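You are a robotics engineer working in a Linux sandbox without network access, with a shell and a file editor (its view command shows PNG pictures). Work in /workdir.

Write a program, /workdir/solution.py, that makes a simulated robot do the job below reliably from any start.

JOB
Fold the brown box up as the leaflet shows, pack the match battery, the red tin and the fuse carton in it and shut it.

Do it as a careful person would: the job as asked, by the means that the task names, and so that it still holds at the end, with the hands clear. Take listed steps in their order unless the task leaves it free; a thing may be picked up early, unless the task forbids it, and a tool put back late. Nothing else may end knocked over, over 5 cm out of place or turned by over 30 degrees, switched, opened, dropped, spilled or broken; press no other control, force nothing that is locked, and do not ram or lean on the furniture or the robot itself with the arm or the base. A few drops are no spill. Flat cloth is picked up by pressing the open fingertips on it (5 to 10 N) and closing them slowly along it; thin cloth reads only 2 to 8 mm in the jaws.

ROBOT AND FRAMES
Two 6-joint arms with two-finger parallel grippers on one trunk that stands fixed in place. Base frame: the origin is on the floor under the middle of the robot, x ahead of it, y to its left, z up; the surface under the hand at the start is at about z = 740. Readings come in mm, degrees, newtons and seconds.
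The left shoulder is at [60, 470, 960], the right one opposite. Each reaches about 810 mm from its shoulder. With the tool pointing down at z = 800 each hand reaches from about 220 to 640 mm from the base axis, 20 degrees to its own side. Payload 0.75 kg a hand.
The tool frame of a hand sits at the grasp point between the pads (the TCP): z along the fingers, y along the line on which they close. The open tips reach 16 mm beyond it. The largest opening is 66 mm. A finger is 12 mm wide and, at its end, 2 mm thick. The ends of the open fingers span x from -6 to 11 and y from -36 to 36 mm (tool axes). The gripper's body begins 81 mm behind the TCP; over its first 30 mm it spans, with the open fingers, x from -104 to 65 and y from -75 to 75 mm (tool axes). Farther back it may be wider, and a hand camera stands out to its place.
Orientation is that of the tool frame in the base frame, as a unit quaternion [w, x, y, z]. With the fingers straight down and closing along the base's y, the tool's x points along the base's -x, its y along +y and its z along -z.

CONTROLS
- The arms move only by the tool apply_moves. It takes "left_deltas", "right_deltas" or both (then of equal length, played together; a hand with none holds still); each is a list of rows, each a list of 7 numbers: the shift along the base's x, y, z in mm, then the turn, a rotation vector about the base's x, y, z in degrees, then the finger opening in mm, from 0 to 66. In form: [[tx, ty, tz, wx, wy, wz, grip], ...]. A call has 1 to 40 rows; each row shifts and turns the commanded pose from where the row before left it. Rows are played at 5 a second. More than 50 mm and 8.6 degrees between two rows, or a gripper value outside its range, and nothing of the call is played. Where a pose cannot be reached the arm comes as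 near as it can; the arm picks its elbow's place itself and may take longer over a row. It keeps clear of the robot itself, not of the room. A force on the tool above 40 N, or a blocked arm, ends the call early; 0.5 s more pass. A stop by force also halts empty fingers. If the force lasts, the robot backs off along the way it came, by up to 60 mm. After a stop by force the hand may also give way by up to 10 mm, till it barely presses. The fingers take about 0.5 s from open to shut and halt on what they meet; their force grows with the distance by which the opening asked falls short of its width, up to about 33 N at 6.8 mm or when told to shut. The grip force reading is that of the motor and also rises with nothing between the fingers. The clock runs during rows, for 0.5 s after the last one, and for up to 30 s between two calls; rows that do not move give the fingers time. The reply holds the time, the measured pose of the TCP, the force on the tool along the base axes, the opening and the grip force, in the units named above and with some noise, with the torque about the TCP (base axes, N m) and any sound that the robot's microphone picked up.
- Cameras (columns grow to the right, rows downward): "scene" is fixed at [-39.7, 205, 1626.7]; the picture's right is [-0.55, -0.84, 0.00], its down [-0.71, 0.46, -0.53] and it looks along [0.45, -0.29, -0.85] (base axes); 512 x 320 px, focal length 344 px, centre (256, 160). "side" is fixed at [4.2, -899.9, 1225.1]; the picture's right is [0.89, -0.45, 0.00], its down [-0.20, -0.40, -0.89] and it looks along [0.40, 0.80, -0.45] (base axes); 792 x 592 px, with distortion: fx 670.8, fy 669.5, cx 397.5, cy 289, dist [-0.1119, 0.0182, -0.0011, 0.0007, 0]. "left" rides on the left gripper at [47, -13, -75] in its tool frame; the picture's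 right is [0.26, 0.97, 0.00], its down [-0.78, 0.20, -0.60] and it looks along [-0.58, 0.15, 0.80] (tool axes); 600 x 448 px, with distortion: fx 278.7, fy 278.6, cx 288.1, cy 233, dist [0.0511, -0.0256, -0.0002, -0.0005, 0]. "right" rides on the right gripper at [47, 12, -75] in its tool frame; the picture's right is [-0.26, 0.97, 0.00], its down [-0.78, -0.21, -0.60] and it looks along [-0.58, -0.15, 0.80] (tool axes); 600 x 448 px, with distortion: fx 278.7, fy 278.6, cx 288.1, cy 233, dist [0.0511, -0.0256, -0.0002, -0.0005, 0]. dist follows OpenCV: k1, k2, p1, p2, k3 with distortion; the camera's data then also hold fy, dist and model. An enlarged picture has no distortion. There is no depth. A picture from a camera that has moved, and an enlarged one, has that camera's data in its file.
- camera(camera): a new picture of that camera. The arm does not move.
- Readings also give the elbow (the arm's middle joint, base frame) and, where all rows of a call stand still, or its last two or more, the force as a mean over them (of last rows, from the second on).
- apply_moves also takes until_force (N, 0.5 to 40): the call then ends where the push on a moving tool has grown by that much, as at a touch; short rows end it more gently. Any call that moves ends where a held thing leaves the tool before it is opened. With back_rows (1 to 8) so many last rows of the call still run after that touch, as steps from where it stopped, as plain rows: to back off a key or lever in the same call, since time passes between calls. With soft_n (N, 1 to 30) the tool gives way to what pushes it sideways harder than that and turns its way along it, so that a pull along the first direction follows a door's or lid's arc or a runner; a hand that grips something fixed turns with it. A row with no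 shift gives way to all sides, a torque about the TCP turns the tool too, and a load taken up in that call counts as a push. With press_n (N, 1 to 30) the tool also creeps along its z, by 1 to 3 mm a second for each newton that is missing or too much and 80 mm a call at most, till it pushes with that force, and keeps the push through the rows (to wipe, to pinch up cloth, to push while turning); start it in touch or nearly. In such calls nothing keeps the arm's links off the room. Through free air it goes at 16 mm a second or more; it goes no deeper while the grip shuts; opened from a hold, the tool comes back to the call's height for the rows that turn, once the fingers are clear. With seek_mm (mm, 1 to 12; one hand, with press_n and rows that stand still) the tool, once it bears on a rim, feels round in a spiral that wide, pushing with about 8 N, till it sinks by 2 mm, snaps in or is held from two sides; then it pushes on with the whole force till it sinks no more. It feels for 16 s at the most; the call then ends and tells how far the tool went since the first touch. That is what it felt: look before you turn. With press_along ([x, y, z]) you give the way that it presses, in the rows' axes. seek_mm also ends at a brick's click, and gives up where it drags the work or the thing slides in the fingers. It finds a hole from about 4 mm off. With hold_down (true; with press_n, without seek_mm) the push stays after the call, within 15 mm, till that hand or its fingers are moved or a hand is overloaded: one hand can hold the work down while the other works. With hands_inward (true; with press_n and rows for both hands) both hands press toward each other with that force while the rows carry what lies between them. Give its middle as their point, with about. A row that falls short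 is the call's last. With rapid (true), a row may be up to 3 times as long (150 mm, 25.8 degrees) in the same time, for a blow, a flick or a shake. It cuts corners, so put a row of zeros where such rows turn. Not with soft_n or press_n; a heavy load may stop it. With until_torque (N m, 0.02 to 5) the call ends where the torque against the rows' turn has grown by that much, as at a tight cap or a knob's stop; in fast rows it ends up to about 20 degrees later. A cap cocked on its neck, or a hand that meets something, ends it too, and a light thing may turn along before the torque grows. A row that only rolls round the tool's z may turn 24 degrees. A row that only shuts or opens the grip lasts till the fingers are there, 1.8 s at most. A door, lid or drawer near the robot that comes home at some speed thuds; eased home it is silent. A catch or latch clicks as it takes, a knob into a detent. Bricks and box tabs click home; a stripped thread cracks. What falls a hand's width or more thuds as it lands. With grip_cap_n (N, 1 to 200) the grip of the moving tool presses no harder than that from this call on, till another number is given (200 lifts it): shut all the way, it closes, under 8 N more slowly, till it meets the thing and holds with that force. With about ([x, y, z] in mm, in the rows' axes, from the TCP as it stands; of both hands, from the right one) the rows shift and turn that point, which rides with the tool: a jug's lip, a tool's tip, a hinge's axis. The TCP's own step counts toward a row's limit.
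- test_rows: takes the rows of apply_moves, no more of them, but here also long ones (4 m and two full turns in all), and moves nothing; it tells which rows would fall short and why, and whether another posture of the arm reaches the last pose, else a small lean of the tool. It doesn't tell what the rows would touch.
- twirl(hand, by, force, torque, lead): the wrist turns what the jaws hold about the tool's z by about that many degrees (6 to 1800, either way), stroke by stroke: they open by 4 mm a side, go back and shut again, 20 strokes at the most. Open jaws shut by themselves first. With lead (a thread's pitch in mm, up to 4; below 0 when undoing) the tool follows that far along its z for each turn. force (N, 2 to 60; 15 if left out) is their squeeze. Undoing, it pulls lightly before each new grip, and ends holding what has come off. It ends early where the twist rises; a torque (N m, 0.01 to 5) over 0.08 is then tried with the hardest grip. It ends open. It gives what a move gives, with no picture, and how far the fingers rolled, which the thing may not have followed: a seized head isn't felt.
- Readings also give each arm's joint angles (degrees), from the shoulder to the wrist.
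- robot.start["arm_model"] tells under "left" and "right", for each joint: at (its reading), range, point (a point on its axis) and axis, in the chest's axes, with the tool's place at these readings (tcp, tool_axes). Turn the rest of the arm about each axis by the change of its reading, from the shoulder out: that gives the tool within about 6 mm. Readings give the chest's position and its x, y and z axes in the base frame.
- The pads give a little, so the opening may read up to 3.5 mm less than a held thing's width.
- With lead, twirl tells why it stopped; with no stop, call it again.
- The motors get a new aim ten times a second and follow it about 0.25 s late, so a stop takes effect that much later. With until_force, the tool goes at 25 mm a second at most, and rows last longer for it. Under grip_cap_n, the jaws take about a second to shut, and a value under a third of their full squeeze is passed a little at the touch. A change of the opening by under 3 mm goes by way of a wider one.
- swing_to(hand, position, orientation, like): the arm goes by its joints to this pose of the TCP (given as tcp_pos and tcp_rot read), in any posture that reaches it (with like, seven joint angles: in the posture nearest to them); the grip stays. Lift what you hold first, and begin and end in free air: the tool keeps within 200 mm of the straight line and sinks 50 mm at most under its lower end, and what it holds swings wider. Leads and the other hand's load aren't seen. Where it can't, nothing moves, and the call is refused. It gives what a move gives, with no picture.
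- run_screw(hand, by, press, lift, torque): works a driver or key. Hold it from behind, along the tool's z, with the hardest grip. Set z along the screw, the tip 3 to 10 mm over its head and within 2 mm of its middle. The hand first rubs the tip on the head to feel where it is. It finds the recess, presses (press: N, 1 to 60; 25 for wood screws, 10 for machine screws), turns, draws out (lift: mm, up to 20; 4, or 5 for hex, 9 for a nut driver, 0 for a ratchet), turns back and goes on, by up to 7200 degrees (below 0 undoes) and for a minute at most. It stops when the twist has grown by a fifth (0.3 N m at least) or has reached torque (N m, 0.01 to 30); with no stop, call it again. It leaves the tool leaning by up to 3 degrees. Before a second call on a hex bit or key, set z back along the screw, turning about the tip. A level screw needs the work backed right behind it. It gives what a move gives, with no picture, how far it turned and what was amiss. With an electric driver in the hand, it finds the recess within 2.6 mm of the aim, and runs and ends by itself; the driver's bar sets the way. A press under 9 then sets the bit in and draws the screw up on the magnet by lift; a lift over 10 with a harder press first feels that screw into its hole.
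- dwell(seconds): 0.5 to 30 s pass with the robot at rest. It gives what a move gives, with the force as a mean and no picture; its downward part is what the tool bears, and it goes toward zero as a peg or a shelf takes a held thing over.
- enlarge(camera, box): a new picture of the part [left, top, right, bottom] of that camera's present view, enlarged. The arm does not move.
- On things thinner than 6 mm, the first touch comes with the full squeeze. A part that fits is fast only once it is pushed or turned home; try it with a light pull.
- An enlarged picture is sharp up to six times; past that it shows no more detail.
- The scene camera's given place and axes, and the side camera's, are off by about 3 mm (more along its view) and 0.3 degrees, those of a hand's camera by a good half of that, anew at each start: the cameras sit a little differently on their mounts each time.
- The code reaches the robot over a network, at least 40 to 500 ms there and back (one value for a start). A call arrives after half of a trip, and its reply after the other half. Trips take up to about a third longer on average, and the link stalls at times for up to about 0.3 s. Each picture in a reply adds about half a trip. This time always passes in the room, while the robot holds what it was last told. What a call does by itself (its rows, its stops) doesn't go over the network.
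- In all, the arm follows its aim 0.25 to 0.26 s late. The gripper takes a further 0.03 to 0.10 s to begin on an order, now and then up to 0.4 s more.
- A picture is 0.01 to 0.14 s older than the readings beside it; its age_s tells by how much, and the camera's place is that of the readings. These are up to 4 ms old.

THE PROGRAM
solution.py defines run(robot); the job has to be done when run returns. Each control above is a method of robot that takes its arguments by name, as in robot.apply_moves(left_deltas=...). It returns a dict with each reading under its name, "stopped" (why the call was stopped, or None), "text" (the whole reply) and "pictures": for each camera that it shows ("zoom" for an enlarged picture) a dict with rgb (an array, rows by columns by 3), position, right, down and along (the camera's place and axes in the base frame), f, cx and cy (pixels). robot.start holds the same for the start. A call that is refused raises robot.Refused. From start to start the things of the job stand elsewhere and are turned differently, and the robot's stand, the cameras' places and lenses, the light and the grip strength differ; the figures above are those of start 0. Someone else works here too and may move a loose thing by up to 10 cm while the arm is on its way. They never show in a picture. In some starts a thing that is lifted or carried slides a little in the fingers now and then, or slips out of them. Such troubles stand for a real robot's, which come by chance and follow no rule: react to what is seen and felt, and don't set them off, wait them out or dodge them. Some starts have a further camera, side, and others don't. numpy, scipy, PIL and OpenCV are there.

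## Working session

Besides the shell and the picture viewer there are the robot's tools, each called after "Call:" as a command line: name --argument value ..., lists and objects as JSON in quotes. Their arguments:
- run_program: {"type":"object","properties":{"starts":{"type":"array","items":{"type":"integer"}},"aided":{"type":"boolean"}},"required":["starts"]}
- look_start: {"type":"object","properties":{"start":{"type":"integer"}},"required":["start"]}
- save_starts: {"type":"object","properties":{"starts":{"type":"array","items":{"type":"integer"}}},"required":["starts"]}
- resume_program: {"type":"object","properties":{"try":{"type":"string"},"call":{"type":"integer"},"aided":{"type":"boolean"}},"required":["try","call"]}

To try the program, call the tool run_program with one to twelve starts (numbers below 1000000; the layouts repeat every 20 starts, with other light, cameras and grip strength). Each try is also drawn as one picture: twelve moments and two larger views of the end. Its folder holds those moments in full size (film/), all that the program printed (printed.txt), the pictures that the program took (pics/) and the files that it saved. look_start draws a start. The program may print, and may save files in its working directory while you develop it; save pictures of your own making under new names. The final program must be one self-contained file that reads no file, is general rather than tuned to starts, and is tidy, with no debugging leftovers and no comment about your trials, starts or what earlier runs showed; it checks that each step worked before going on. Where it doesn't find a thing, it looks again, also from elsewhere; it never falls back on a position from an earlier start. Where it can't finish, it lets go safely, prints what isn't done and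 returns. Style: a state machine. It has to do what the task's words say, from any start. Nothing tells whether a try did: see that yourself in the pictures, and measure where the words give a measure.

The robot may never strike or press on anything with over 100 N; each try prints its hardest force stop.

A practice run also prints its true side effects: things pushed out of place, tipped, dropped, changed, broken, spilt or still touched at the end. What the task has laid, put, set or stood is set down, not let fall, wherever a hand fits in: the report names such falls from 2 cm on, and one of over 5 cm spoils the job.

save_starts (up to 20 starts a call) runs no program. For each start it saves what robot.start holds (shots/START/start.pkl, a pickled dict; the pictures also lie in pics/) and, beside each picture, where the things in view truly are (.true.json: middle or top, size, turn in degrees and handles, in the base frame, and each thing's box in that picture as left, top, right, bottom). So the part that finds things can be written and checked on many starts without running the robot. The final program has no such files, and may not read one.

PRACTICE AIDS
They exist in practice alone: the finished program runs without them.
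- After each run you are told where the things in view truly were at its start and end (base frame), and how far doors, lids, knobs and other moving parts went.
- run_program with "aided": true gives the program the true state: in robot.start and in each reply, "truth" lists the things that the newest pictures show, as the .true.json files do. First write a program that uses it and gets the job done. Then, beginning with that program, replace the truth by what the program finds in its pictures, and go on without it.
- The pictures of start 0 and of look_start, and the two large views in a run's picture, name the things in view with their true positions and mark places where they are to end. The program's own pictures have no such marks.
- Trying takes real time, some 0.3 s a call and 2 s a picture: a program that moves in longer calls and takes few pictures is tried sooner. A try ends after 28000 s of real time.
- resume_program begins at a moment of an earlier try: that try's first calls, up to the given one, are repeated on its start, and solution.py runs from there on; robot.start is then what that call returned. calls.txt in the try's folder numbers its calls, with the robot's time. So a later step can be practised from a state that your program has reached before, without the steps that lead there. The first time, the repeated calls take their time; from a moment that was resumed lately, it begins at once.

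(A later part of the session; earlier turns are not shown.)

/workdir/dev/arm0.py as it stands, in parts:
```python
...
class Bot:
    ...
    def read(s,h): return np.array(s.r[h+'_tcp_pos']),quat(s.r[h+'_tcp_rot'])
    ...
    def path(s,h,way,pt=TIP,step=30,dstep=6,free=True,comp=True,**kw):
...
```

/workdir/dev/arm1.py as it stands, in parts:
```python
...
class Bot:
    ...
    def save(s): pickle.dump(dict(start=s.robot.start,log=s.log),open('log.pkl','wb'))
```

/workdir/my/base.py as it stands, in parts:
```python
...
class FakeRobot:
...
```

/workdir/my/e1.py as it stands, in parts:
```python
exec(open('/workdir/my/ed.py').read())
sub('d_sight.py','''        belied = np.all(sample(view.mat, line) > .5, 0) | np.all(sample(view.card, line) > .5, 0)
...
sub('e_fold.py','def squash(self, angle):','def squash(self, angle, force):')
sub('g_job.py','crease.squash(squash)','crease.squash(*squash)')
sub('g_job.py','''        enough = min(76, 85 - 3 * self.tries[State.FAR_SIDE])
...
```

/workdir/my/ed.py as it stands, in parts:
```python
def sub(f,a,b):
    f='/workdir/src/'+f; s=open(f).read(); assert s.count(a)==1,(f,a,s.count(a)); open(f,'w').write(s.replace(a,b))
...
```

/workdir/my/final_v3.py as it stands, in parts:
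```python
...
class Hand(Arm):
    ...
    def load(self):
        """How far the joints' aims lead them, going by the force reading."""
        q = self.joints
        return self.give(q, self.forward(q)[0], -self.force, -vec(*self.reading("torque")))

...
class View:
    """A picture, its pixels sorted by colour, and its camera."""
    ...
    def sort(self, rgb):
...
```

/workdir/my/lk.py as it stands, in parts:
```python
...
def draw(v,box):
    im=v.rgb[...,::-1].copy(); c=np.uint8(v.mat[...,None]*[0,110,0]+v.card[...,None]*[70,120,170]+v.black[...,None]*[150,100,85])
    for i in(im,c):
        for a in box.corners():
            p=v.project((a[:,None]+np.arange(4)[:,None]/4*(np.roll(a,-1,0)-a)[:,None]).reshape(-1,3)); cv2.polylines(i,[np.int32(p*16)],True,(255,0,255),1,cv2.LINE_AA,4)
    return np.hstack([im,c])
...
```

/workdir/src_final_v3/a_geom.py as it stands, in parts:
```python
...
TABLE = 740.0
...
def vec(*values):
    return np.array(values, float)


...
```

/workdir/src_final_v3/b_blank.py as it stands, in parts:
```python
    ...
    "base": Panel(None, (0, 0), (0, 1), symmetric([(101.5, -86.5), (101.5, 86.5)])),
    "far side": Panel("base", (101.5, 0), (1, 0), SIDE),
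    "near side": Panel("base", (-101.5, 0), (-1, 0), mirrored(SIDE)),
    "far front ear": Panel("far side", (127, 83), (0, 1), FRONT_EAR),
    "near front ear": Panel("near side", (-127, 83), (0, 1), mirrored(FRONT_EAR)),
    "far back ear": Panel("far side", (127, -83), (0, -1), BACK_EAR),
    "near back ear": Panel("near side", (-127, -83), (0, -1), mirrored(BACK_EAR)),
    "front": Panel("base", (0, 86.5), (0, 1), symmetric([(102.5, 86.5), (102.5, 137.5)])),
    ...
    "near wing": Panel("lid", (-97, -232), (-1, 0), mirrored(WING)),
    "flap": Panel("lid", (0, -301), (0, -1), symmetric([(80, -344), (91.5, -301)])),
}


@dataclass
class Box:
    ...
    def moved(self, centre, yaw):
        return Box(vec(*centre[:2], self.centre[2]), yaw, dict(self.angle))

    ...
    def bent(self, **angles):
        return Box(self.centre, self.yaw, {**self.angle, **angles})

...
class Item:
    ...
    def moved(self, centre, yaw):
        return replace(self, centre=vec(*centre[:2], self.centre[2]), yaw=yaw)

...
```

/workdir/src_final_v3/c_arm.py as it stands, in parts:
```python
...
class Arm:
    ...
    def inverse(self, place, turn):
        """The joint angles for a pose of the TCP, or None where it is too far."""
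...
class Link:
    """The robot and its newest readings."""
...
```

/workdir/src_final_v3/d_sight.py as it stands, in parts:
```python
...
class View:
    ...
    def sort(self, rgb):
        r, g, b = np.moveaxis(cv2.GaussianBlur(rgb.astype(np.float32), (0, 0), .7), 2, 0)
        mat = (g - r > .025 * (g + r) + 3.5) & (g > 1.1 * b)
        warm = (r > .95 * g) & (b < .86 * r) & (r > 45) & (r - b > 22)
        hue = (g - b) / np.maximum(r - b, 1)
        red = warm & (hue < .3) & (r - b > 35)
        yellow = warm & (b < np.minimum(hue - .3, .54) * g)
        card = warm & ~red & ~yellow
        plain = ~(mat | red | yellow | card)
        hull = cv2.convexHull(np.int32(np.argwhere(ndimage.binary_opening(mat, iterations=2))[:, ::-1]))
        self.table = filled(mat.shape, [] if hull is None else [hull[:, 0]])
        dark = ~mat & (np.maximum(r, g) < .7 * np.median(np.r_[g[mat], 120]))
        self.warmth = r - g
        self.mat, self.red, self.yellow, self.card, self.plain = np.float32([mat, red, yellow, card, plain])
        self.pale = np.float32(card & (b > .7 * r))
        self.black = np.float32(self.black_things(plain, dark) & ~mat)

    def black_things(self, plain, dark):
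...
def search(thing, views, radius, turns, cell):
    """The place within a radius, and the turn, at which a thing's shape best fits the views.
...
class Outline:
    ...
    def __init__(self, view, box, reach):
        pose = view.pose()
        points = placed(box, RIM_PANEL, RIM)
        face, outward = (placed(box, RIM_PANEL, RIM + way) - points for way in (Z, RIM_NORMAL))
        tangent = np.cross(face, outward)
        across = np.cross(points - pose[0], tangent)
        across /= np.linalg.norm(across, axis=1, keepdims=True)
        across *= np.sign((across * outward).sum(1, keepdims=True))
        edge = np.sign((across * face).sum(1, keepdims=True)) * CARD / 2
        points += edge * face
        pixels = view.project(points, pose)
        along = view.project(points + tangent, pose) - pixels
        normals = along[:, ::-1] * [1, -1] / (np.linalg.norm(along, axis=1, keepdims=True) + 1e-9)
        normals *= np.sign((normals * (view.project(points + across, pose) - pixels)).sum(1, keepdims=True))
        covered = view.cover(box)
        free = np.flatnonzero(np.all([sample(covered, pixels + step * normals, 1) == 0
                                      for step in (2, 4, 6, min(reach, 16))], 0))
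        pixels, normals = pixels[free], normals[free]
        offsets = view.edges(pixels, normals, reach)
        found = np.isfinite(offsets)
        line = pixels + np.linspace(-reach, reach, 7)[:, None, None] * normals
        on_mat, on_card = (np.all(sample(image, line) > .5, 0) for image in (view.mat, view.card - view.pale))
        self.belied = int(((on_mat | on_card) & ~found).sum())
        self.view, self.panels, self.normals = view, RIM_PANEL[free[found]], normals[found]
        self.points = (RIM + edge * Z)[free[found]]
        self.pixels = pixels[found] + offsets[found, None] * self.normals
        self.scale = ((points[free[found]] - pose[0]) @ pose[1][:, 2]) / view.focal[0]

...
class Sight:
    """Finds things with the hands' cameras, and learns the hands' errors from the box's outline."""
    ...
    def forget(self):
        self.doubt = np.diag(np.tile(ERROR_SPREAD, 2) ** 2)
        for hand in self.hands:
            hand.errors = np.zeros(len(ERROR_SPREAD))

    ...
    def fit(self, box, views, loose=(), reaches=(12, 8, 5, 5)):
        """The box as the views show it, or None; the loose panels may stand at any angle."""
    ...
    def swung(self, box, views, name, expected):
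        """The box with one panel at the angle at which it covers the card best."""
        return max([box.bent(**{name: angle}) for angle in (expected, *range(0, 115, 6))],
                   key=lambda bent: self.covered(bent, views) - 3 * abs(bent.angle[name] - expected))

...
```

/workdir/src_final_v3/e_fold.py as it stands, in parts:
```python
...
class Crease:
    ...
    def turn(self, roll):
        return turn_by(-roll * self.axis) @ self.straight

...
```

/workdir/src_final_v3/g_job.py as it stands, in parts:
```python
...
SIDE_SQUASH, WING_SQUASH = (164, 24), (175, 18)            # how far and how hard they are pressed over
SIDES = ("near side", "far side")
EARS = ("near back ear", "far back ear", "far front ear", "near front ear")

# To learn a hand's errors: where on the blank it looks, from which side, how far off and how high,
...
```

```bash
cd /workdir; cat src/c_arm.py | sed -n 1,140p; ls runs/107_start100/pics | head -70 | tr '\n' ' '; cat runs/107_start100/pics/180_right.json; ls my
```

```text
# ---------------------------------------------------------------- arms

JOINTS = [0, 1, 3, 4, 5, 6]                               # the readings that belong to real joints
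JOINT_RANGE = vec([-175, 175], [-104, 69], [22, 178], [-175, 175], [-105, 124], [-172, 172])
JOINT_SLACK = vec(.15, .65, .42, .2, .3, .22)             # how far friction lets a joint trail
JOINT_STIFFNESS = vec(90, 330, 300, 35, 150, 10)          # N m per radian
UPPER_ARM, FOREARM, WRIST = vec(59.55, 0, 300), 300.0, 200.0
TIP = vec(2.5, 0, 16)                                     # between the fingertips, in tool axes
OPEN = 66.0
FULL_GRIP = 200

# A hand's errors: of its joint readings, of its shoulder's place, of its camera's place and aim,
# and the pixels by which its pictures make the card look wider.
OFFSETS, STAND, MOUNT, AIM, BLOOM = slice(0, 6), slice(6, 9), slice(9, 12), slice(12, 15), 15
ERROR_SPREAD = vec(1.2, .7, .7, 3, 3, 3, 6, 6, 2, 1.2, 1.2, 2, .25, .25, .1, 1)


@dataclass
class Goal:
    """The tool's point `tool` at `point`; what is left out stays as it is.

    The tool then pushes with `force` at its point `bearing` and twists with `torque` (N m).
    """
    point: np.ndarray = None
    turn: np.ndarray = None
    grip: float = None
    force: np.ndarray = (0, 0, 0)
    torque: np.ndarray = (0, 0, 0)
    tool: np.ndarray = tuple(TIP)
    bearing: np.ndarray = None
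    rows: int = 1


class Arm:
    """Kinematics and elasticity of one arm."""

    def __init__(self, name, model, chest):
        self.name = name
        self.sign = 1 if name == "right" else -1
        self.shoulder = chest + vec(*model["point"][0][:2], 0)

    def chain(self, q):
        """The tool's place and turn, and a point and the axis of each joint."""
        s = self.sign
        waist = about_z(s * q[0])
        elbow = self.shoulder + waist @ about_y(q[1]) @ UPPER_ARM
        forearm = waist @ about_y(q[1] + q[2])
        wrist = elbow + FOREARM * forearm[:, 2]
        rolled = forearm @ about_z(s * q[3])
        turn = rolled @ about_y(q[4]) @ about_z(s * q[5])
        points = np.array([self.shoulder, self.shoulder, elbow, wrist, wrist, wrist])
        axes = np.array([s * Z, waist[:, 1], waist[:, 1], s * forearm[:, 2], rolled[:, 1],
                         s * turn[:, 2]])
        return wrist + WRIST * turn[:, 2], turn, points, axes

    def forward(self, q):
        return self.chain(q)[:2]

    def inverse(self, place, turn):
        """The joint angles for a pose of the TCP, or None where it is too far."""
        d = place - WRIST * turn[:, 2] - self.shoulder
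        upper, crook = norm(UPPER_ARM), atan2(UPPER_ARM[0], UPPER_ARM[2])
        c = (d @ d - upper ** 2 - FOREARM ** 2) / (2 * upper * FOREARM)
        if abs(c) > 1:
            return None
        bend, waist = np.degrees(np.arccos(c)), atan2(d[1], d[0])
        lift = (atan2(norm(d[:2]), d[2]) - crook
                - atan2(FOREARM * sin(bend), upper + FOREARM * cos(bend)))
        m = (about_z(waist) @ about_y(lift + bend + crook)).T @ turn
        return vec(self.sign * waist, lift, bend + crook, self.sign * atan2(m[1, 2], m[0, 2]),
                   atan2(norm(m[:2, 2]), m[2, 2]), self.sign * atan2(m[2, 1], -m[2, 0]))

    def give(self, q, point, force, torque):
        """By how much the joints' aims must lead to push and twist like this at a point."""
        _, _, points, axes = self.chain(q)
        moments = np.cross((point - points) / 1000, force) + torque
        return np.degrees((axes * moments).sum(1) / JOINT_STIFFNESS)


class Hand(Arm):
    """Moves one arm, allowing for its joints' offsets, softness and friction."""

    def __init__(self, link, name):
        start = link.robot.start
        super().__init__(name, start["arm_model"][name], vec(*start["chest position"]).round(-1))
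        self.link = link
        self.errors = np.zeros(len(ERROR_SPREAD))
        self.grip = min(OPEN, self.gap)
        self.run = np.zeros(6)            # each joint's last travel in one direction
        self.aim = self.strain = self.lead = self.command = None
        self.reckon(self.load())

    def reading(self, what):
        return self.link.reply[f"{self.name}_{what}"]

    @property
    def gap(self):
        return self.reading("finger_gap")

    @property
    def squeeze(self):
        return self.reading("gripper_force")

    @property
    def pinches(self):
        """Whether there is card between the shut fingers."""
        return .8 < self.gap < 12

    @property
    def force(self):
        return vec(*self.reading("force"))

    @property
    def read_pose(self):
        w, x, y, z = self.reading("tcp_rot")
        return vec(*self.reading("tcp_pos")), Rotation.from_quat([x, y, z, w]).as_matrix()

    @property
    def joints(self):
        read = vec(*self.reading("joint angles"))[JOINTS]
        finer = self.inverse(*self.read_pose)
        return finer if finer is not None and abs(finer - read).max() < 1.5 else read

    def actual(self, joints, errors=None):
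        """Where the tool truly is at these joint readings."""
        errors = self.errors if errors is None else errors
        place, turn = self.forward(joints + errors[OFFSETS])
        return place + errors[STAND], turn

    def solve(self, point, turn, tool=TIP):
        """The joint readings at which the tool's point truly lies there, or None."""
        q = self.inverse(point - turn @ tool - self.errors[STAND], turn)
        return None if q is None else q - self.errors[OFFSETS]

    @property
    def pose(self):
        return self.actual(self.joints)

    def at(self, tool=TIP):
000_left.json 000_left.png 000_right.json 000_right.png 000_scene.json 000_scene.png 000_side.json 000_side.png 001_scene.json 001_scene.png 002_side.json 002_side.png 003_left.json 003_left.png 004_right.json 004_right.png 008_left.json 008_left.png 010_left.json 010_left.png 013_left.json 013_left.png 015_left.json 015_left.png 018_left.json 018_left.png 020_left.json 020_left.png 023_left.json 023_left.png 027_right.json 027_right.png 029_right.json 029_right.png 032_right.json 032_right.png 034_right.json 034_right.png 036_right.json 036_right.png 039_right.json 039_right.png 041_right.json 041_right.png 044_right.json 044_right.png 054_right.json 054_right.png 056_right.json 056_right.png 060_left.json 060_left.png 062_left.json 062_left.png 063_scene.json 063_scene.png 064_side.json 064_side.png 066_left.json 066_left.png 068_left.json 068_left.png 071_left.json 071_left.png 073_left.json 073_left.png 075_left.json 075_left.png 089_left.json 089_left.png {"position": [256.4, -320.3, 1120.0], "right": [-0.3361, -0.9052, -0.2601], "down": [-0.9319, 0.2795, 0.2316], "along": [-0.137, 0.3202, -0.9374], "f": 278.7, "cx": 288.1, "cy": 233.0, "fy": 278.6, "dist": [0.0511, -0.0256, -0.0002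, -0.0005, 0], "model": "radial", "age_s": 0.134}a.png
b.png
b1.py
b101.png
b2.py
b3.py
base.py
bv.py
bw.py
cal.py
cal2.py
cal_004_start15.pkl
cal_004_start18.pkl
cast.py
cls.py
col.py
d104.png
dev_096.py
diag.py
e1.py
ed.py
f1.py
f107.png
f54.py
final_v1.py
final_v2.py
final_v3.py
front_tries.png
g1.py
geo.py
it.py
iv.py
kq.py
kq2.py
lay.py
leaf.png
lids.py
lk.py
lockstat.py
mat.py
mock.py
outl.py
q.py
reach.py
rect.png
rect.py
relook.py
ri.py
rolls.py
rows.py
s85pack.png
sc.py
scenes_a.png
scenes_b.png
sh.sh
sh2.py
sides.py
slot.py
stat.py
stiff.py
stiff2.py
stiff3.py
t.py
things.py
tl.py
top.py
tr.py
v1.py
v2.py
```

```bash
cd /workdir; cat > my/cls100.py <<'E'
import sys,json,glob; sys.path.insert(0,'/workdir')
import importlib.util, numpy as np, cv2
from PIL import Image
spec=importlib.util.spec_from_file_location('S','/workdir/my/final_v3.py'); S=importlib.util.module_from_spec(spec); spec.loader.exec_module(S)
d='runs/107_start100/pics/'
ims=[]
for n in sys.argv[1:]:
    rgb=np.array(Image.open(d+n+'.png').convert('RGB')); J=json.load(open(d+n+'.json')); J['rgb']=rgb
    v=S.View.__new__(S.View); v.hand=None; v.sort(rgb)
    c=np.zeros_like(rgb); c[v.mat>0]=(0,160,0); c[v.card>0]=(180,120,60); c[v.pale>0]=(255,220,180); c[v.red>0]=(255,0,0); c[v.yellow>0]=(255,255,0)
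    ims.append(np.vstack([rgb,c]))
Image.fromarray(np.hstack(ims)).save('my/cls100.png')
E
python3 my/cls100.py 180_right 182_right 196_right 2>&1 | tail -5
```

```text
(no output)
```

View /workdir/my/cls100.png

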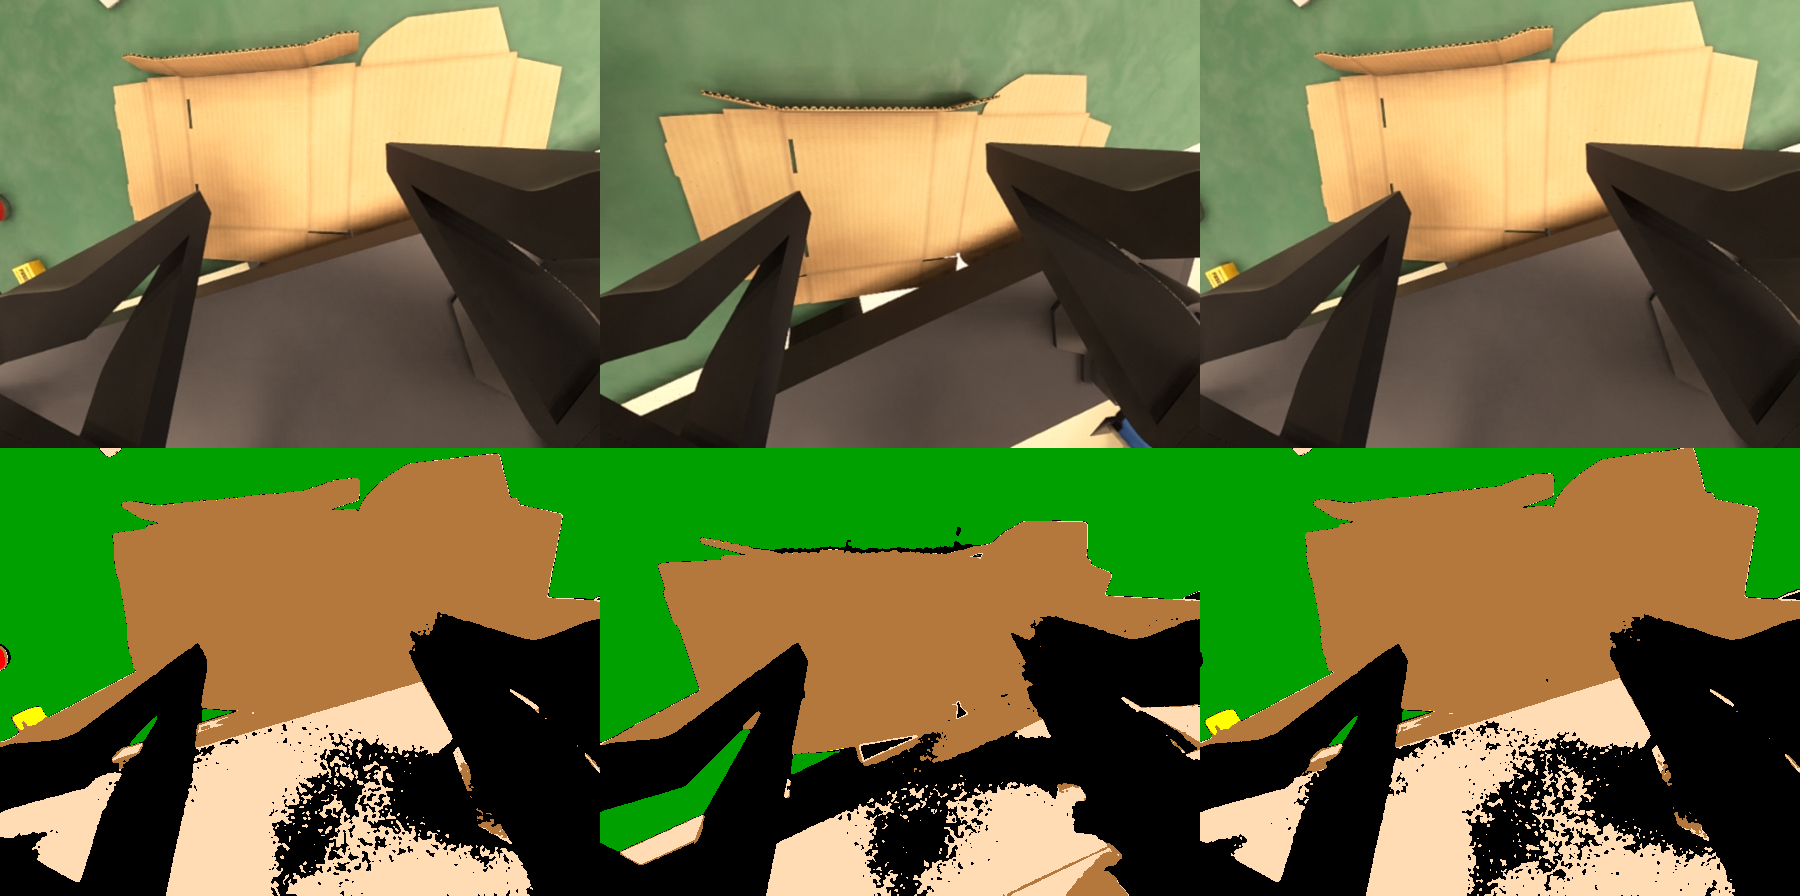

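Call:
save_starts --starts '[98,100,101]'

```text
shots/98: start.pkl, pics/000_scene.true.json, pics/000_right.true.json, pics/000_left.true.json, pics/000_side.true.json
shots/100: start.pkl, pics/000_scene.true.json, pics/000_right.true.json, pics/000_left.true.json, pics/000_side.true.json
shots/101: start.pkl, pics/000_scene.true.json, pics/000_right.true.json, pics/000_left.true.json, pics/000_side.true.json
```

```bash
cd /workdir; cat my/relook.py my/lk.py; sed -n 140,330p src/c_arm.py; for s in 98 100 101; do echo $s; awk '$4=="camera"{printf "%s@%s ", $1,$2}' runs/107_start$s/calls.txt | cut -c1-1300; echo; done; head -3 runs/107_start100/calls.txt
```

```text
__name__='x'
exec(open('/workdir/my/lk.py').read())
def short(n): return ''.join(w[0] for w in n.split()) if ' ' in n else n
for run in sys.argv[1:]:
  for f in sorted(glob.glob(f'/workdir/runs/{run}*/look*.pkl'))[1:]:
    n=int(f[-6:-4]); L,views,sight=load(run,n)
    if not L['loose'] or not L['box']: continue
    box=Box(**L['box']); T=L['truth'][1]
    for k,v in T.items(): box.angle[k]=v if abs(v)>1 else 0
    line=f'{run} {n}'
    for name in L['loose']:
        line+=f" | {short(name)} true {T.get(name,0):.0f} was {L['box']['angle'][name]:.0f} now {sight.swung(box,views,name,L['guess']['angle'][name]).angle[name]:.0f}"
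    print(line)
# python3 my/lk.py RUN N [N...] : draws looks with the fitted box; load(run,n) gives views, guess, loose, sight
exec(open('/workdir/my/base.py').read())
def say(*a): pass
def load(run,n):
    d=sorted(glob.glob(f'/workdir/runs/{run}*'))[0]; L=pickle.load(open(f'{d}/look{n:02d}.pkl','rb'))
    link=Link(FakeRobot(pickle.load(open(d+'/start.pkl','rb')))); sight=Sight(link); sight.doubt=L['doubt']
    link.left.errors,link.right.errors=L['errors']; views=[]
    for s in L['views']:
        v=View(dict(rgb=cv2.imdecode(s['rgb'],1),f=1,cx=0,cy=0,position=[0,0,0],right=X,down=Y,along=Z))
        for k in('focal','middle','distortion','place','axes','joints'): setattr(v,k,s[k])
        v.hand=s['hand'] and getattr(link,s['hand']); v.sort(v.rgb); views.append(v)
    return L,views,sight
def draw(v,box):
    im=v.rgb[...,::-1].copy(); c=np.uint8(v.mat[...,None]*[0,110,0]+v.card[...,None]*[70,120,170]+v.black[...,None]*[150,100,85])
    for i in(im,c):
        for a in box.corners():
            p=v.project((a[:,None]+np.arange(4)[:,None]/4*(np.roll(a,-1,0)-a)[:,None]).reshape(-1,3)); cv2.polylines(i,[np.int32(p*16)],True,(255,0,255),1,cv2.LINE_AA,4)
    return np.hstack([im,c])
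if __name__=='__main__':
    ims=[]
    for n in sys.argv[2:]:
        L,views,sight=load(sys.argv[1],int(n)); box=Box(**(L['box'] or L['guess'])); print(n,L['loose'],sight.agreement(box,views))
        ims+=[cv2.resize(draw(v,box),(900,336),interpolation=cv2.INTER_AREA) for v in views]
    if len(ims)%2: ims.append(ims[0]*0)
    cv2.imwrite('/workdir/my/a.png',np.vstack([np.hstack(ims[i:i+2]) for i in range(0,len(ims),2)]))
    def at(self, tool=TIP):
        place, turn = self.pose
        return place + turn @ tool

    def load(self):
        """How far the joints' aims lead them, going by the force reading."""
        q = self.joints
        return self.give(q, self.forward(q)[0], -self.force, -vec(*self.reading("torque")))

    def reckon(self, lead, strain=0):
        """Take the arm to be where it reads, its aim leading by friction and strain."""
        self.aim, self.lead, self.strain = self.joints, lead + np.zeros(6), strain + np.zeros(6)
        self.command = self.aim + self.lead + self.strain

    @staticmethod
    def leeway(q):
        """How far the joints are from the ends of their ranges, and the elbow from straight."""
        return -np.inf if q is None else min(*(q - JOINT_RANGE[:, 0]), *(JOINT_RANGE[:, 1] - q))

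    def reaches(self, point, turn, margin=3, tool=TIP):
        return self.leeway(self.solve(point, turn, tool)) > margin

    def leaned_to_reach(self, points, turn, tool=TIP):
        """The turn, tipped away from the shoulder by as much as it takes to reach all points."""
        away = (np.mean(points, 0) - self.shoulder) * [1, 1, 0]
        for angle in range(0, 55, 3):
            tipped = self.easiest(points[0], leaning(turn, away, angle))
            if all(self.reaches(point, tipped, 6, tool) for point in points):
                return tipped
        raise Trouble(f"the {self.name} hand cannot reach {np.round(points[0])}")

    def steps(self, goal, step, swing):
        """Joint readings on the way to a goal: a straight way, where the joints' ranges allow it."""
        q0 = self.aim
        place, turn0 = self.actual(q0)
        point0 = place + turn0 @ goal.tool
        point1 = point0 if goal.point is None else goal.point
        turn1 = turn0 if goal.turn is None else goal.turn
        q1 = self.solve(point1, turn1, goal.tool)
        if q1 is None:
            raise Trouble(f"the {self.name} hand cannot reach {np.round(point1)}")
        change = turn_vector(turn1 @ turn0.T)
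        wide = min(abs(q1[5] - q0[5]), abs(q1[5] - q0[5] + q1[3] - q0[3])) > 100
        angle = max(norm(change), abs(q1[5] - q0[5]) if wide else 0)
        count = int(max(goal.rows, np.ceil(norm(point1 - point0) / step), np.ceil(angle / swing)))
        parts = np.arange(1, count + 1) / count
        by_joints = q0 + (q1 - q0) * parts[:, None]
        straight = [self.solve(point0 + (point1 - point0) * part,
                               self.actual(q)[1] if wide else turn_by(change * part) @ turn0, goal.tool)
                    for part, q in zip(parts, by_joints)]
        margin = min(2, self.leeway(q0), self.leeway(q1)) - 1
        return zip(parts, straight if all(self.leeway(q) > margin for q in straight) else by_joints)

    def rows(self, goals, step, swing, friction, pace):
        """The rows for some goals, and for each row the goal that it serves."""
        rows, owners = [], []
        place, turn = self.forward(self.command)
        self.run = np.zeros(6)
        for number, goal in enumerate(goals):
            self.grip = self.grip if goal.grip is None else float(np.clip(goal.grip, 0, OPEN))
            bearing = goal.tool if goal.bearing is None else goal.bearing
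            strain0, lead0 = self.strain, self.lead
            for part, aim in self.steps(goal, step, swing):
                q = aim + self.errors[OFFSETS]
                tcp, axes = self.forward(q)
                wanted = self.give(q, tcp + axes @ bearing, vec(*goal.force), vec(*goal.torque))
                strain = strain0 + (wanted - strain0) * part
                change = aim + strain - self.aim - self.strain
                self.run = np.where(self.run * change < 0, change, self.run + change)
                if friction:
                    self.lead = np.clip(self.lead + 8 * change,
                                        np.minimum(-JOINT_SLACK, .7 * self.lead),
                                        np.maximum(JOINT_SLACK, .7 * self.lead))
                else:
                    self.lead = lead0 * (1 - part)
                self.aim, self.strain, self.command = aim, strain, aim + strain + self.lead
                next_place, next_turn = self.forward(self.command)
                shift, change = next_place - place, turn_vector(next_turn @ turn.T)
                count = int(max(1, np.ceil(norm(shift) / 49 / pace), np.ceil(norm(change) / 8.5 / pace)))
                rows += [[*(shift / count).tolist(), *(change / count).tolist(), self.grip]] * count
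                owners += [number] * count
                place, turn = next_place, next_turn
        return rows, owners

    def push(self, *goals, step=30, swing=6, friction=False, persist=False, **options):
        """Go on from the last goal, in touch with something. Tells whether all rows ran.

        With `persist`, a panel that slides out of the fingers does not end the move.
        """
        for _ in range(16):
            rows, owners = self.rows(goals, step, swing, friction, 2 if options.get("rapid") else 1)
            played = self.link.play(self, rows, **options)
            if played == len(rows):
                return True
            self.reckon(self.load())
            if not (persist and self.link.lost_hold):
                break
            goals = goals[owners[played]:]
        return False

    def bear(self, *goals, **options):
        """Like push, but from where the tool is and with the force that it feels now."""
        self.reckon(0, self.load())
        return self.push(*goals, **options)

    def move(self, *goals, **options):
        """Move through free air."""
        done = self.push(*goals, friction=True, **options)
        if done:
            trailing = np.clip(self.command - self.joints, -JOINT_SLACK, JOINT_SLACK)
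            self.reckon(np.where(abs(self.run) > 3 * JOINT_SLACK, JOINT_SLACK * np.sign(self.run),
                                 trailing))
        return done

    def settle(self, point, turn, tool=TIP, within=1.5):
        """Move through free air, and correct until the tool is there."""
        for _ in range(4):
            self.move(Goal(point, turn, tool=tool))
            if norm(self.at(tool) - point) < within:
                break

    def easiest(self, point, turn):
        """Of a turn and the same one with the fingers swapped, that with the wrist less wound up."""
        def winding(choice):
            q = self.solve(point, choice)
            return np.inf if q is None else abs(q[5])
        return min(turn, turn @ about_z(180), key=winding)

    def above(self, point, turn, height, tool=TIP):
        """The spot at a height over a point, drawn in as far as it takes to reach it."""
        spot, home = vec(*point[:2], height), unit((self.shoulder - point) * [1, 1, 0])
        back = next((back for back in range(0, 200, 5) if self.reaches(spot + back * home, turn, 0, tool)), 0)
        return spot + back * home

    def over(self, height):
        """The goal of rising to a height."""
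        place, turn = self.actual(self.aim)
        return Goal(self.above(place + turn @ TIP, turn, height))

    def rise(self, height):
        if self.at()[2] < height:
            self.reckon(self.load())
            self.move(self.over(height))

    def travel(self, point, turn, grip=None, tool=TIP):
        """Go up, across and down to a point. Tells whether the way was free."""
        clear = self.link.clear_height
        goals = [self.over(clear)] if self.at()[2] < clear - 15 else []
        goals += [Goal(self.above(point, turn, max(clear, point[2]), tool), turn, grip, tool=tool),
                  Goal(point, tool=tool)]
        return self.move(*goals, step=45, swing=11, rapid=True, grip_cap_n=FULL_GRIP)

    def let_go(self, grip=None, rise=3):
        """Stop pressing, and open the fingers."""
        self.bear(Goal(self.at() + rise * Z, rows=2), Goal(grip=grip, rows=2), grip_cap_n=FULL_GRIP)

    def stay(self, seconds):
        self.link.reply = self.link.robot.dwell(seconds=seconds)


class Link:
    """The robot and its newest readings."""

    def __init__(self, robot):
        self.robot = robot
        self.reply = robot.start
        self.clear_height = TABLE + 85        # fingertips pass over the box at this height
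        self.clicks = 0
        self.left, self.right = Hand(self, "left"), Hand(self, "right")

    @property
    def lost_hold(self):
        return "left the tool" in self.reply["text"]

    def play(self, hand, rows, **options):
        """Tells how many rows were done."""
        for first in range(0, len(rows), 40):
            self.reply = self.robot.apply_moves(
                **{f"{hand.name}_deltas": rows[first:first + 40]}, **options)
            self.clicks += "".join(re.findall(r"heard:.*", self.reply["text"])).count("click")
            if self.reply["stopped"] or "out of reach" in self.reply["text"]:
                row = re.search(r"row (\d+)", self.reply["text"])
                return min(len(rows), first + int(row[1])) - 1 if row else first
        return len(rows)
98
1@0.3 2@0.9 3@1.6 4@2.2 7@11.9 9@14.8 11@17.9 13@22.7 15@25.7 17@30.4 19@33.1 22@39.6 24@43.7 26@46.7 28@49.3 30@51.9 32@56.1 34@61.9 36@68.8 47@89.0 49@91.6 51@94.4 59@106.5 61@109.0 64@114.2 66@116.8 67@117.4 68@118.0 70@121.1 72@123.7 74@125.8 76@129.4 117@209.9 119@212.3 121@216.0 129@229.6 131@232.1 133@235.7 151@263.4 153@266.0 155@269.9 192@344.1 194@346.7 196@350.4 225@407.9 227@410.4 229@414.1 237@426.4 239@429.2 242@435.7 244@437.9 245@439.2 292@531.5 294@534.3 297@540.9 299@543.0 300@544.3 324@587.4 326@590.2 329@596.6 331@598.5 332@599.9 353@638.6 355@641.4 358@648.0 360@649.9 361@651.2 383@691.8 385@694.5 388@701.2 390@703.1 391@704.5 413@743.8 415@746.6 418@753.0 420@755.0 421@756.2 442@794.9 444@797.6 447@804.1 449@806.0 450@807.2 471@845.5 473@848.4 476@854.9 478@856.8 479@857.9 

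100
1@0.2 2@0.6 3@1.0 4@1.3 7@9.8 9@12.2 11@15.4 13@16.7 15@23.3 17@25.6 19@31.7 22@38.4 24@40.9 26@44.9 28@46.8 30@49.1 32@54.4 34@58.2 36@61.8 44@72.9 46@75.2 49@79.9 51@81.9 52@82.3 53@82.6 55@84.6 57@86.5 59@88.4 61@89.9 63@92.9 74@110.3 76@114.4 87@129.8 89@131.5 102@149.3 142@224.5 144@226.6 146@229.2 148@231.5 149@231.8 150@232.2 152@235.2 154@237.4 155@237.8 156@238.1 158@241.0 160@243.3 162@246.0 164@248.2 165@248.6 166@248.9 168@252.0 170@254.3 171@254.6 172@255.0 174@258.0 176@260.2 178@263.0 180@265.3 181@265.6 182@265.9 184@269.0 186@271.3 187@271.7 188@272.0 190@274.9 192@277.0 194@279.8 196@282.0 197@282.4 198@282.7 200@286.0 202@288.3 203@288.6 204@288.9 206@291.9 208@294.0 210@296.6 212@298.9 213@299.2 214@299.6 216@302.8 218@305.1 219@305.4 220@305.7 222@308.7 224@311.1 226@314.0 228@316.3 229@316.7 230@317.0 232@320.3 234@322.6 235@323.0 236@323.3 238@326.4 240@328.7 242@331.4 244@333.7 245@334.0 246@334.3 248@337.5 250@339.8 251@340.1 252@340.4 254@343.4 256@345.7 258@348.3 260@350.6 261@350.9 262@351.3 264@354.3 266@356.6 267@356.9 268@357.2 

101
1@0.2 2@0.5 3@0.8 4@1.1 7@9.6 9@14.9 11@17.5 13@21.9 15@26.0 17@30.0 19@33.4 22@39.8 24@42.1 26@46.3 28@48.5 30@50.8 32@53.2 34@55.4 36@58.8 47@73.9 49@75.8 52@80.3 54@82.3 55@82.6 56@82.8 58@85.2 60@87.4 62@89.7 64@91.7 66@95.3 77@111.3 79@115.5 91@133.6 132@207.1 134@209.1 136@212.3 147@226.3 149@228.3 151@231.2 183@284.6 185@286.6 187@289.8 209@327.5 211@329.5 213@332.7 239@373.5 241@375.5 243@378.6 251@389.0 253@391.2 256@396.8 258@398.5 259@399.4 303@464.9 305@467.0 308@472.7 310@474.2 313@479.9 315@482.2 318@487.6 320@489.2 321@489.5 322@489.8 325@496.4 327@498.4 330@504.0 332@505.6 333@505.9 334@506.2 337@512.5 339@514.8 342@520.6 344@522.0 347@527.5 349@529.7 352@535.1 354@536.8 355@537.1 356@537.4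 359@544.0 361@546.2 364@551.9 366@553.5 367@553.9 368@554.1 371@560.5 373@562.7 376@568.6 378@570.0 381@575.5 383@577.7 386@583.2 388@584.8 389@585.1 390@585.4 393@591.8 395@593.8 398@599.3 400@600.8 401@601.1 402@601.4 405@608.0 407@610.1 410@615.8 412@617.2 415@622.9 417@625.1 420@630.6 422@632.2 423@632.5 424@632.8 427@639.4 429@641.7 432@647.5 434@649.2 435@649.5 436@649.8 439@656.1 441@658.3 444@664.0 446@665.3 449@670.8 451@673.0 454@678.4 456@680.0 457@680.3 458@680.6 461@687.1 463@689.2 466@694.6 468@696.2 469@696.5 470@696.8 473@703.1 475@705.3 478@710.9 480@712.3 483@

1 0.2 s camera
2 0.6 s camera
3 1.0 s camera
```

```bash
cd /workdir; cat my/base.py; cat > my/off.py <<'E'
# offline replay of looks of a final-build try
__name__='x'
exec(open('/workdir/my/lk.py').read())
import json
from PIL import Image
def short(n): return ''.join(w[0] for w in n.split()) if ' ' in n else n
def show(b): return 'None' if b is None else ' '.join(f'{short(k)}:{v:.0f}' for k,v in b.angle.items() if v)+f' | {b.centre[0]:.1f} {b.centre[1]:.1f} {b.yaw:.1f}'
class Off:
    def __init__(s,start,run):
        s.d=f'/workdir/runs/{run}_start{start}'
        s.link=Link(FakeRobot(pickle.load(open(f'/workdir/shots/{start}/start.pkl','rb')))); s.sight=Sight(s.link)
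        calls=[l.split() for l in open(s.d+'/calls.txt')]; cams=[int(c[0]) for c in calls if c[3]=='camera']
        P=sorted([p for p in glob.glob(s.d+'/pics/*.png') if not p.split('/')[-1].startswith('000')],key=lambda p:int(p.split('/')[-1].split('_')[0]))
        s.P=dict(zip(cams,P)); s.cams=cams
    def view(s,c):
        p=s.P[c]; J=json.load(open(p[:-3]+'json')); J['rgb']=np.array(Image.open(p).convert('RGB')); n=p[:-4].split('_')[-1]
        v=View(J)
        if n in('left','right'):
            h=getattr(s.link,n); m=s.sight.mount[h]
            U,_,W=np.linalg.svd(v.axes@m.axes.T); turn=U@W; place=v.place-turn@m.place
            v.hand=h; v.joints=h.inverse(place,turn); v.place,v.axes=m.place,m.axes; v.sort(v.rgb)
        return v
    def find(s):
        s.sight.forget()
        _,box=search(Box(vec(370,-130,TABLE),0),[s.view(c) for c in s.cams[:4]],320,range(-180,180,4),7)
        b=s.sight.fit(box,[s.view(c) for c in s.cams[4:18]],reaches=(50,40,30,20,12,8,5,5)); print('FIND',show(b)); return b
    def look(s,cs,box,loose,tag=''):
        views=[s.view(c) for c in cs]
        _,b=search(box,views,130,range(-24,25,3),4)
        f=s.sight.fit(b,views,loose); print(tag,cs,'search',show(b),'\n    fit',show(f)); s.views=views; return f or b
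def say(*a): print(*a)
def sheet(pairs,f='/workdir/my/a.png'):
    ims=[cv2.resize(draw(v,b),(900,336),interpolation=cv2.INTER_AREA) for v,b in pairs]
    if len(ims)%2: ims.append(ims[0]*0)
    cv2.imwrite(f,np.vstack([np.hstack(ims[i:i+2]) for i in range(0,len(ims),2)]))
E
cat > my/o100.py <<'E'
exec(open('/workdir/my/off.py').read())
o=Off(100,107); b=o.find()
b=o.look([44,46],b.moved((335,-200),b.yaw),[])
b=o.look([142,144],b.bent(**{'far side':88}),['far side']); sheet([(v,b) for v in o.views])
o.look([146,148],b.bent(**{'far side':88}),['far side'])
E
time python3 my/o100.py
```

```text
import pickle,sys,time,glob,json
exec(''.join(open(f'/workdir/src/{f}').read() for f in('a_geom.py','b_blank.py','c_arm.py','d_sight.py')))
np.set_printoptions(precision=2,suppress=True,linewidth=200)
class FakeRobot:
    def __init__(s,start): s.start=start
def box_of(truth):
    T={t['name']:t for t in truth}; t=T['brown box']
    return Box(vec(*t['centre'][:2],740),t['yaw']%360-180)
def truth_of(k):
    T={}
    for f in glob.glob(f'/workdir/shots/{k}/pics/*.true.json'):
        d=json.load(open(f)); d=d if isinstance(d,list) else d.get('things',d)
        for t in d: T[t['name']]=t
    return T
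   agree 1350 45 229 mm 0.3
FIND  | 323.3 -145.3 -21.6
   agree 216 1 50 mm 0.3
 [44, 46] search  | 335.0 -196.0 -21.6 
    fit  | 332.0 -195.1 -22.8
   agree 206 16 100 mm 0.4
 [142, 144] search fs:88 | 328.0 -191.1 -22.8 
    fit None
   agree 196 17 101 mm 0.5
 [146, 148] search fs:88 | 328.0 -191.1 -22.8 
    fit None
real	0m7.775s
user	0m8.292s
sys	0m0.261s
```

```bash
cd /workdir; cat > my/e2.py <<'E'
exec(open('/workdir/my/ed.py').read())
sub('d_sight.py','''        self.pale = np.float32(card & (b > .7 * r))
''','''        self.pale = np.float32(card & (b > .7 * r))
        self.sure_card = np.float32(card & (b <= .7 * r) & ~dark)      # warm light browns the fingers too
''')
sub('d_sight.py','(view.mat, view.card - view.pale))','(view.mat, view.sure_card))')
sub('d_sight.py','''        return max([box.bent(**{name: angle}) for angle in (expected, *range(0, 115, 6))],
''','''        lowest = -54 if name in EARS else 0
        return max([box.bent(**{name: angle}) for angle in (expected, *range(lowest, 115, 6))],
''')
sub('g_job.py','''SIDES = ("near side", "far side")
EARS = ("near back ear", "far back ear", "far front ear", "near front ear")
''','')
sub('b_blank.py','''(91.5, -301)])),
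}
''','''(91.5, -301)])),
}
SIDES = ("near side", "far side")
EARS = ("near back ear", "far back ear", "far front ear", "near front ear")
''')
E
python3 my/e2.py; cat > my/o100.py <<'E'
exec(open('/workdir/my/off.py').read())
F=['far side','far front ear','far back ear']; N=['near side','near front ear','near back ear']
k=sys.argv[1]; pairs=[]
def both(cs,b,name,L):
    d,e=o.sight.doubt,[h.errors for h in o.sight.hands]
    o.look(cs,b.bent(**{name:88},**{n:0 for n in F[1:]+N[1:]}),[name],'old')
    o.sight.doubt=d; o.link.left.errors,o.link.right.errors=e
    b=o.look(cs,b.bent(**{name:88}),L,'new'); pairs.extend((v,b) for v in o.views); return b
if k=='100':
    o=Off(100,107); b=o.find()
    b=o.look([44,46],b.moved((335,-200),b.yaw),[])
    b=both([142,144],b,'far side',F)
if k=='98':
    o=Off(98,107); b=o.find()
    b=o.look([59,61],b.moved((335,-200),b.yaw),[])
    b=both([117,119],b,'far side',F)
    b=o.look([129,131],b.moved((408,-230),0),[])
    b=both([151,153],b,'near side',N)
    b=both([192,194],b,'near side',N)
    b=both([225,227],b,'near side',N)
    b=o.look([237,239,242,244],b.moved((375,-230),0),[]); pairs=pairs[4:]+[(v,b) for v in o.views]
if k=='101':
    o=Off(101,107); b=o.find()
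    b=o.look([47,49],b.moved((335,-200),b.yaw),[])
    b=both([132,134],b,'far side',F)
    b=o.look([147,149],b.moved((408,-230),0),[])
    b=both([183,185],b,'near side',N)
    b=both([209,211],b,'near side',N)
    b=both([239,241],b,'near side',N)
    b=o.look([251,253,256,258],b.moved((375,-230),0),[]); pairs=pairs[2:]+[(v,b) for v in o.views]
sheet(pairs,f'/workdir/my/o{k}.png')
E
(python3 my/o100.py 98 > /tmp/98.txt 2>&1 &) ; python3 my/o100.py 100;  python3 my/o100.py 101; cat /tmp/98.txt
```

```text
   agree 1350 45 34 mm 0.3
FIND  | 323.3 -145.3 -21.6
   agree 216 1 2 mm 0.3
 [44, 46] search  | 335.0 -196.0 -21.6 
    fit  | 332.0 -195.1 -22.8
   agree 206 16 25 mm 0.4
old [142, 144] search fs:88 | 328.0 -191.1 -22.8 
    fit fs:85 | 318.7 -192.2 -21.0
   agree 270 2 3 mm 0.4
new [142, 144] search fs:88 | 328.0 -191.1 -22.8 
    fit fs:85 ffe:-12 fbe:-11 | 318.9 -192.4 -21.0
   agree 2016 9 9 mm 0.3
FIND  | 465.3 -168.5 -2.2
   agree 213 0 17 mm 0.2
 [47, 49] search  | 339.0 -196.0 0.8 
    fit  | 335.2 -196.8 1.5
   agree 159 4 23 mm 0.3
old [132, 134] search fs:88 | 343.2 -208.8 1.5 
    fit fs:87 | 338.3 -209.4 2.2
   agree 183 1 18 mm 0.3
new [132, 134] search fs:88 | 343.2 -208.8 1.5 
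    fit fs:88 ffe:-3 fbe:-19 | 338.9 -209.5 2.1
   agree 411 11 4 mm 0.4
 [147, 149] search fs:88 ffe:-3 fbe:-19 | 416.0 -230.0 0.0 
    fit fs:87 ffe:-7 fbe:-19 | 413.2 -229.3 0.1
   agree 305 8 11 mm 0.3
old [183, 185] search fs:87 ns:88 | 401.2 -233.3 0.1 
    fit fs:86 ns:40 | 400.3 -231.1 0.0
   agree 372 0 3 mm 0.3
new [183, 185] search fs:87 ns:88 ffe:-7 fbe:-19 | 401.2 -233.3 0.1 
    fit fs:87 ns:39 ffe:-19 nfe:0 fbe:-19 nbe:0 | 400.4 -231.2 -0.0
   agree 367 39 23 mm 0.5
old [209, 211] search fs:87 ns:88 | 408.4 -235.2 -3.0 
    fit fs:86 ns:81 | 405.7 -235.0 -2.0
   agree 490 1 2 mm 0.3
new [209, 211] search fs:87 ns:88 ffe:-19 nfe:0 fbe:-19 nbe:0 | 408.4 -235.2 -3.0 
    fit fs:86 ns:81 ffe:-19 nfe:-8 fbe:-19 nbe:-8 | 405.8 -235.2 -2.1
   agree 353 19 43 mm 0.4
old [239, 241] search fs:86 ns:88 | 405.8 -239.2 -2.1 
    fit fs:86 ns:92 | 405.7 -236.4 -2.7
   agree 507 2 2 mm 0.4
new [239, 241] search fs:86 ns:88 ffe:-19 nfe:-8 fbe:-19 nbe:-8 | 405.8 -239.2 -2.1 
    fit fs:86 ns:92 ffe:-19 nfe:-35 fbe:-18 nbe:-35 | 405.7 -236.6 -2.8
   agree 806 13 16 mm 0.3
 [251, 253, 256, 258] search fs:86 ns:92 ffe:-19 nfe:-35 fbe:-18 nbe:-35 | 375.0 -230.0 0.0 
    fit fs:86 ns:90 ffe:-18 nfe:-35 fbe:-18 nbe:-35 | 375.6 -230.7 0.1
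   agree 1850 37 83 mm 0.3
FIND  | 361.8 2.9 0.1
   agree 235 1 0 mm 0.2
 [59, 61] search  | 339.0 -200.0 0.1 
    fit  | 335.8 -199.7 -0.4
   agree 175 8 4 mm 0.1
old [117, 119] search fs:88 | 323.8 -207.7 -0.4 
    fit fs:88 | 317.5 -206.5 0.9
   agree 209 0 0 mm 0.2
new [117, 119] search fs:88 | 323.8 -207.7 -0.4 
    fit fs:88 fbe:-19 | 317.6 -206.6 0.9
   agree 334 5 10 mm 0.3
 [129, 131] search fs:88 fbe:-19 | 412.0 -230.0 0.0 
    fit fs:88 fbe:-19 | 410.1 -227.9 0.2
   agree 295 8 16 mm 0.3
old [151, 153] search fs:88 ns:88 | 410.1 -231.9 0.2 
    fit fs:87 ns:2 | 406.5 -229.0 0.8
   agree 341 4 10 mm 0.3
new [151, 153] search fs:88 ns:88 fbe:-19 | 410.1 -231.9 0.2 
    fit fs:88 ns:1 nfe:-1 fbe:-19 nbe:2 | 406.4 -228.9 0.8
   agree 244 38 27 mm 0.4
old [192, 194] search fs:88 ns:88 | 406.4 -232.9 -2.2 
    fit fs:88 ns:80 | 401.7 -232.0 -1.2
   agree 401 5 10 mm 0.4
new [192, 194] search fs:88 ns:88 nfe:-1 fbe:-19 nbe:2 | 402.4 -232.9 -2.2 
    fit fs:88 ns:88 nfe:-24 fbe:-18 nbe:-24 | 401.6 -232.1 -1.2
   agree 316 15 36 mm 0.5
old [225, 227] search fs:88 ns:88 | 397.6 -236.1 -4.2 
    fit fs:87 ns:93 | 395.6 -235.0 -3.0
   agree 421 6 11 mm 0.4
new [225, 227] search fs:88 ns:88 nfe:-24 fbe:-18 nbe:-24 | 397.6 -236.1 -4.2 
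    fit fs:87 ns:93 nfe:-35 fbe:-18 nbe:-35 | 395.7 -235.2 -3.0
   agree 850 13 20 mm 0.3
 [237, 239, 242, 244] search fs:87 ns:93 nfe:-35 fbe:-18 nbe:-35 | 379.0 -234.0 0.0 
    fit fs:87 ns:91 nfe:-35 fbe:-19 nbe:-34 | 376.9 -231.6 -0.0
```

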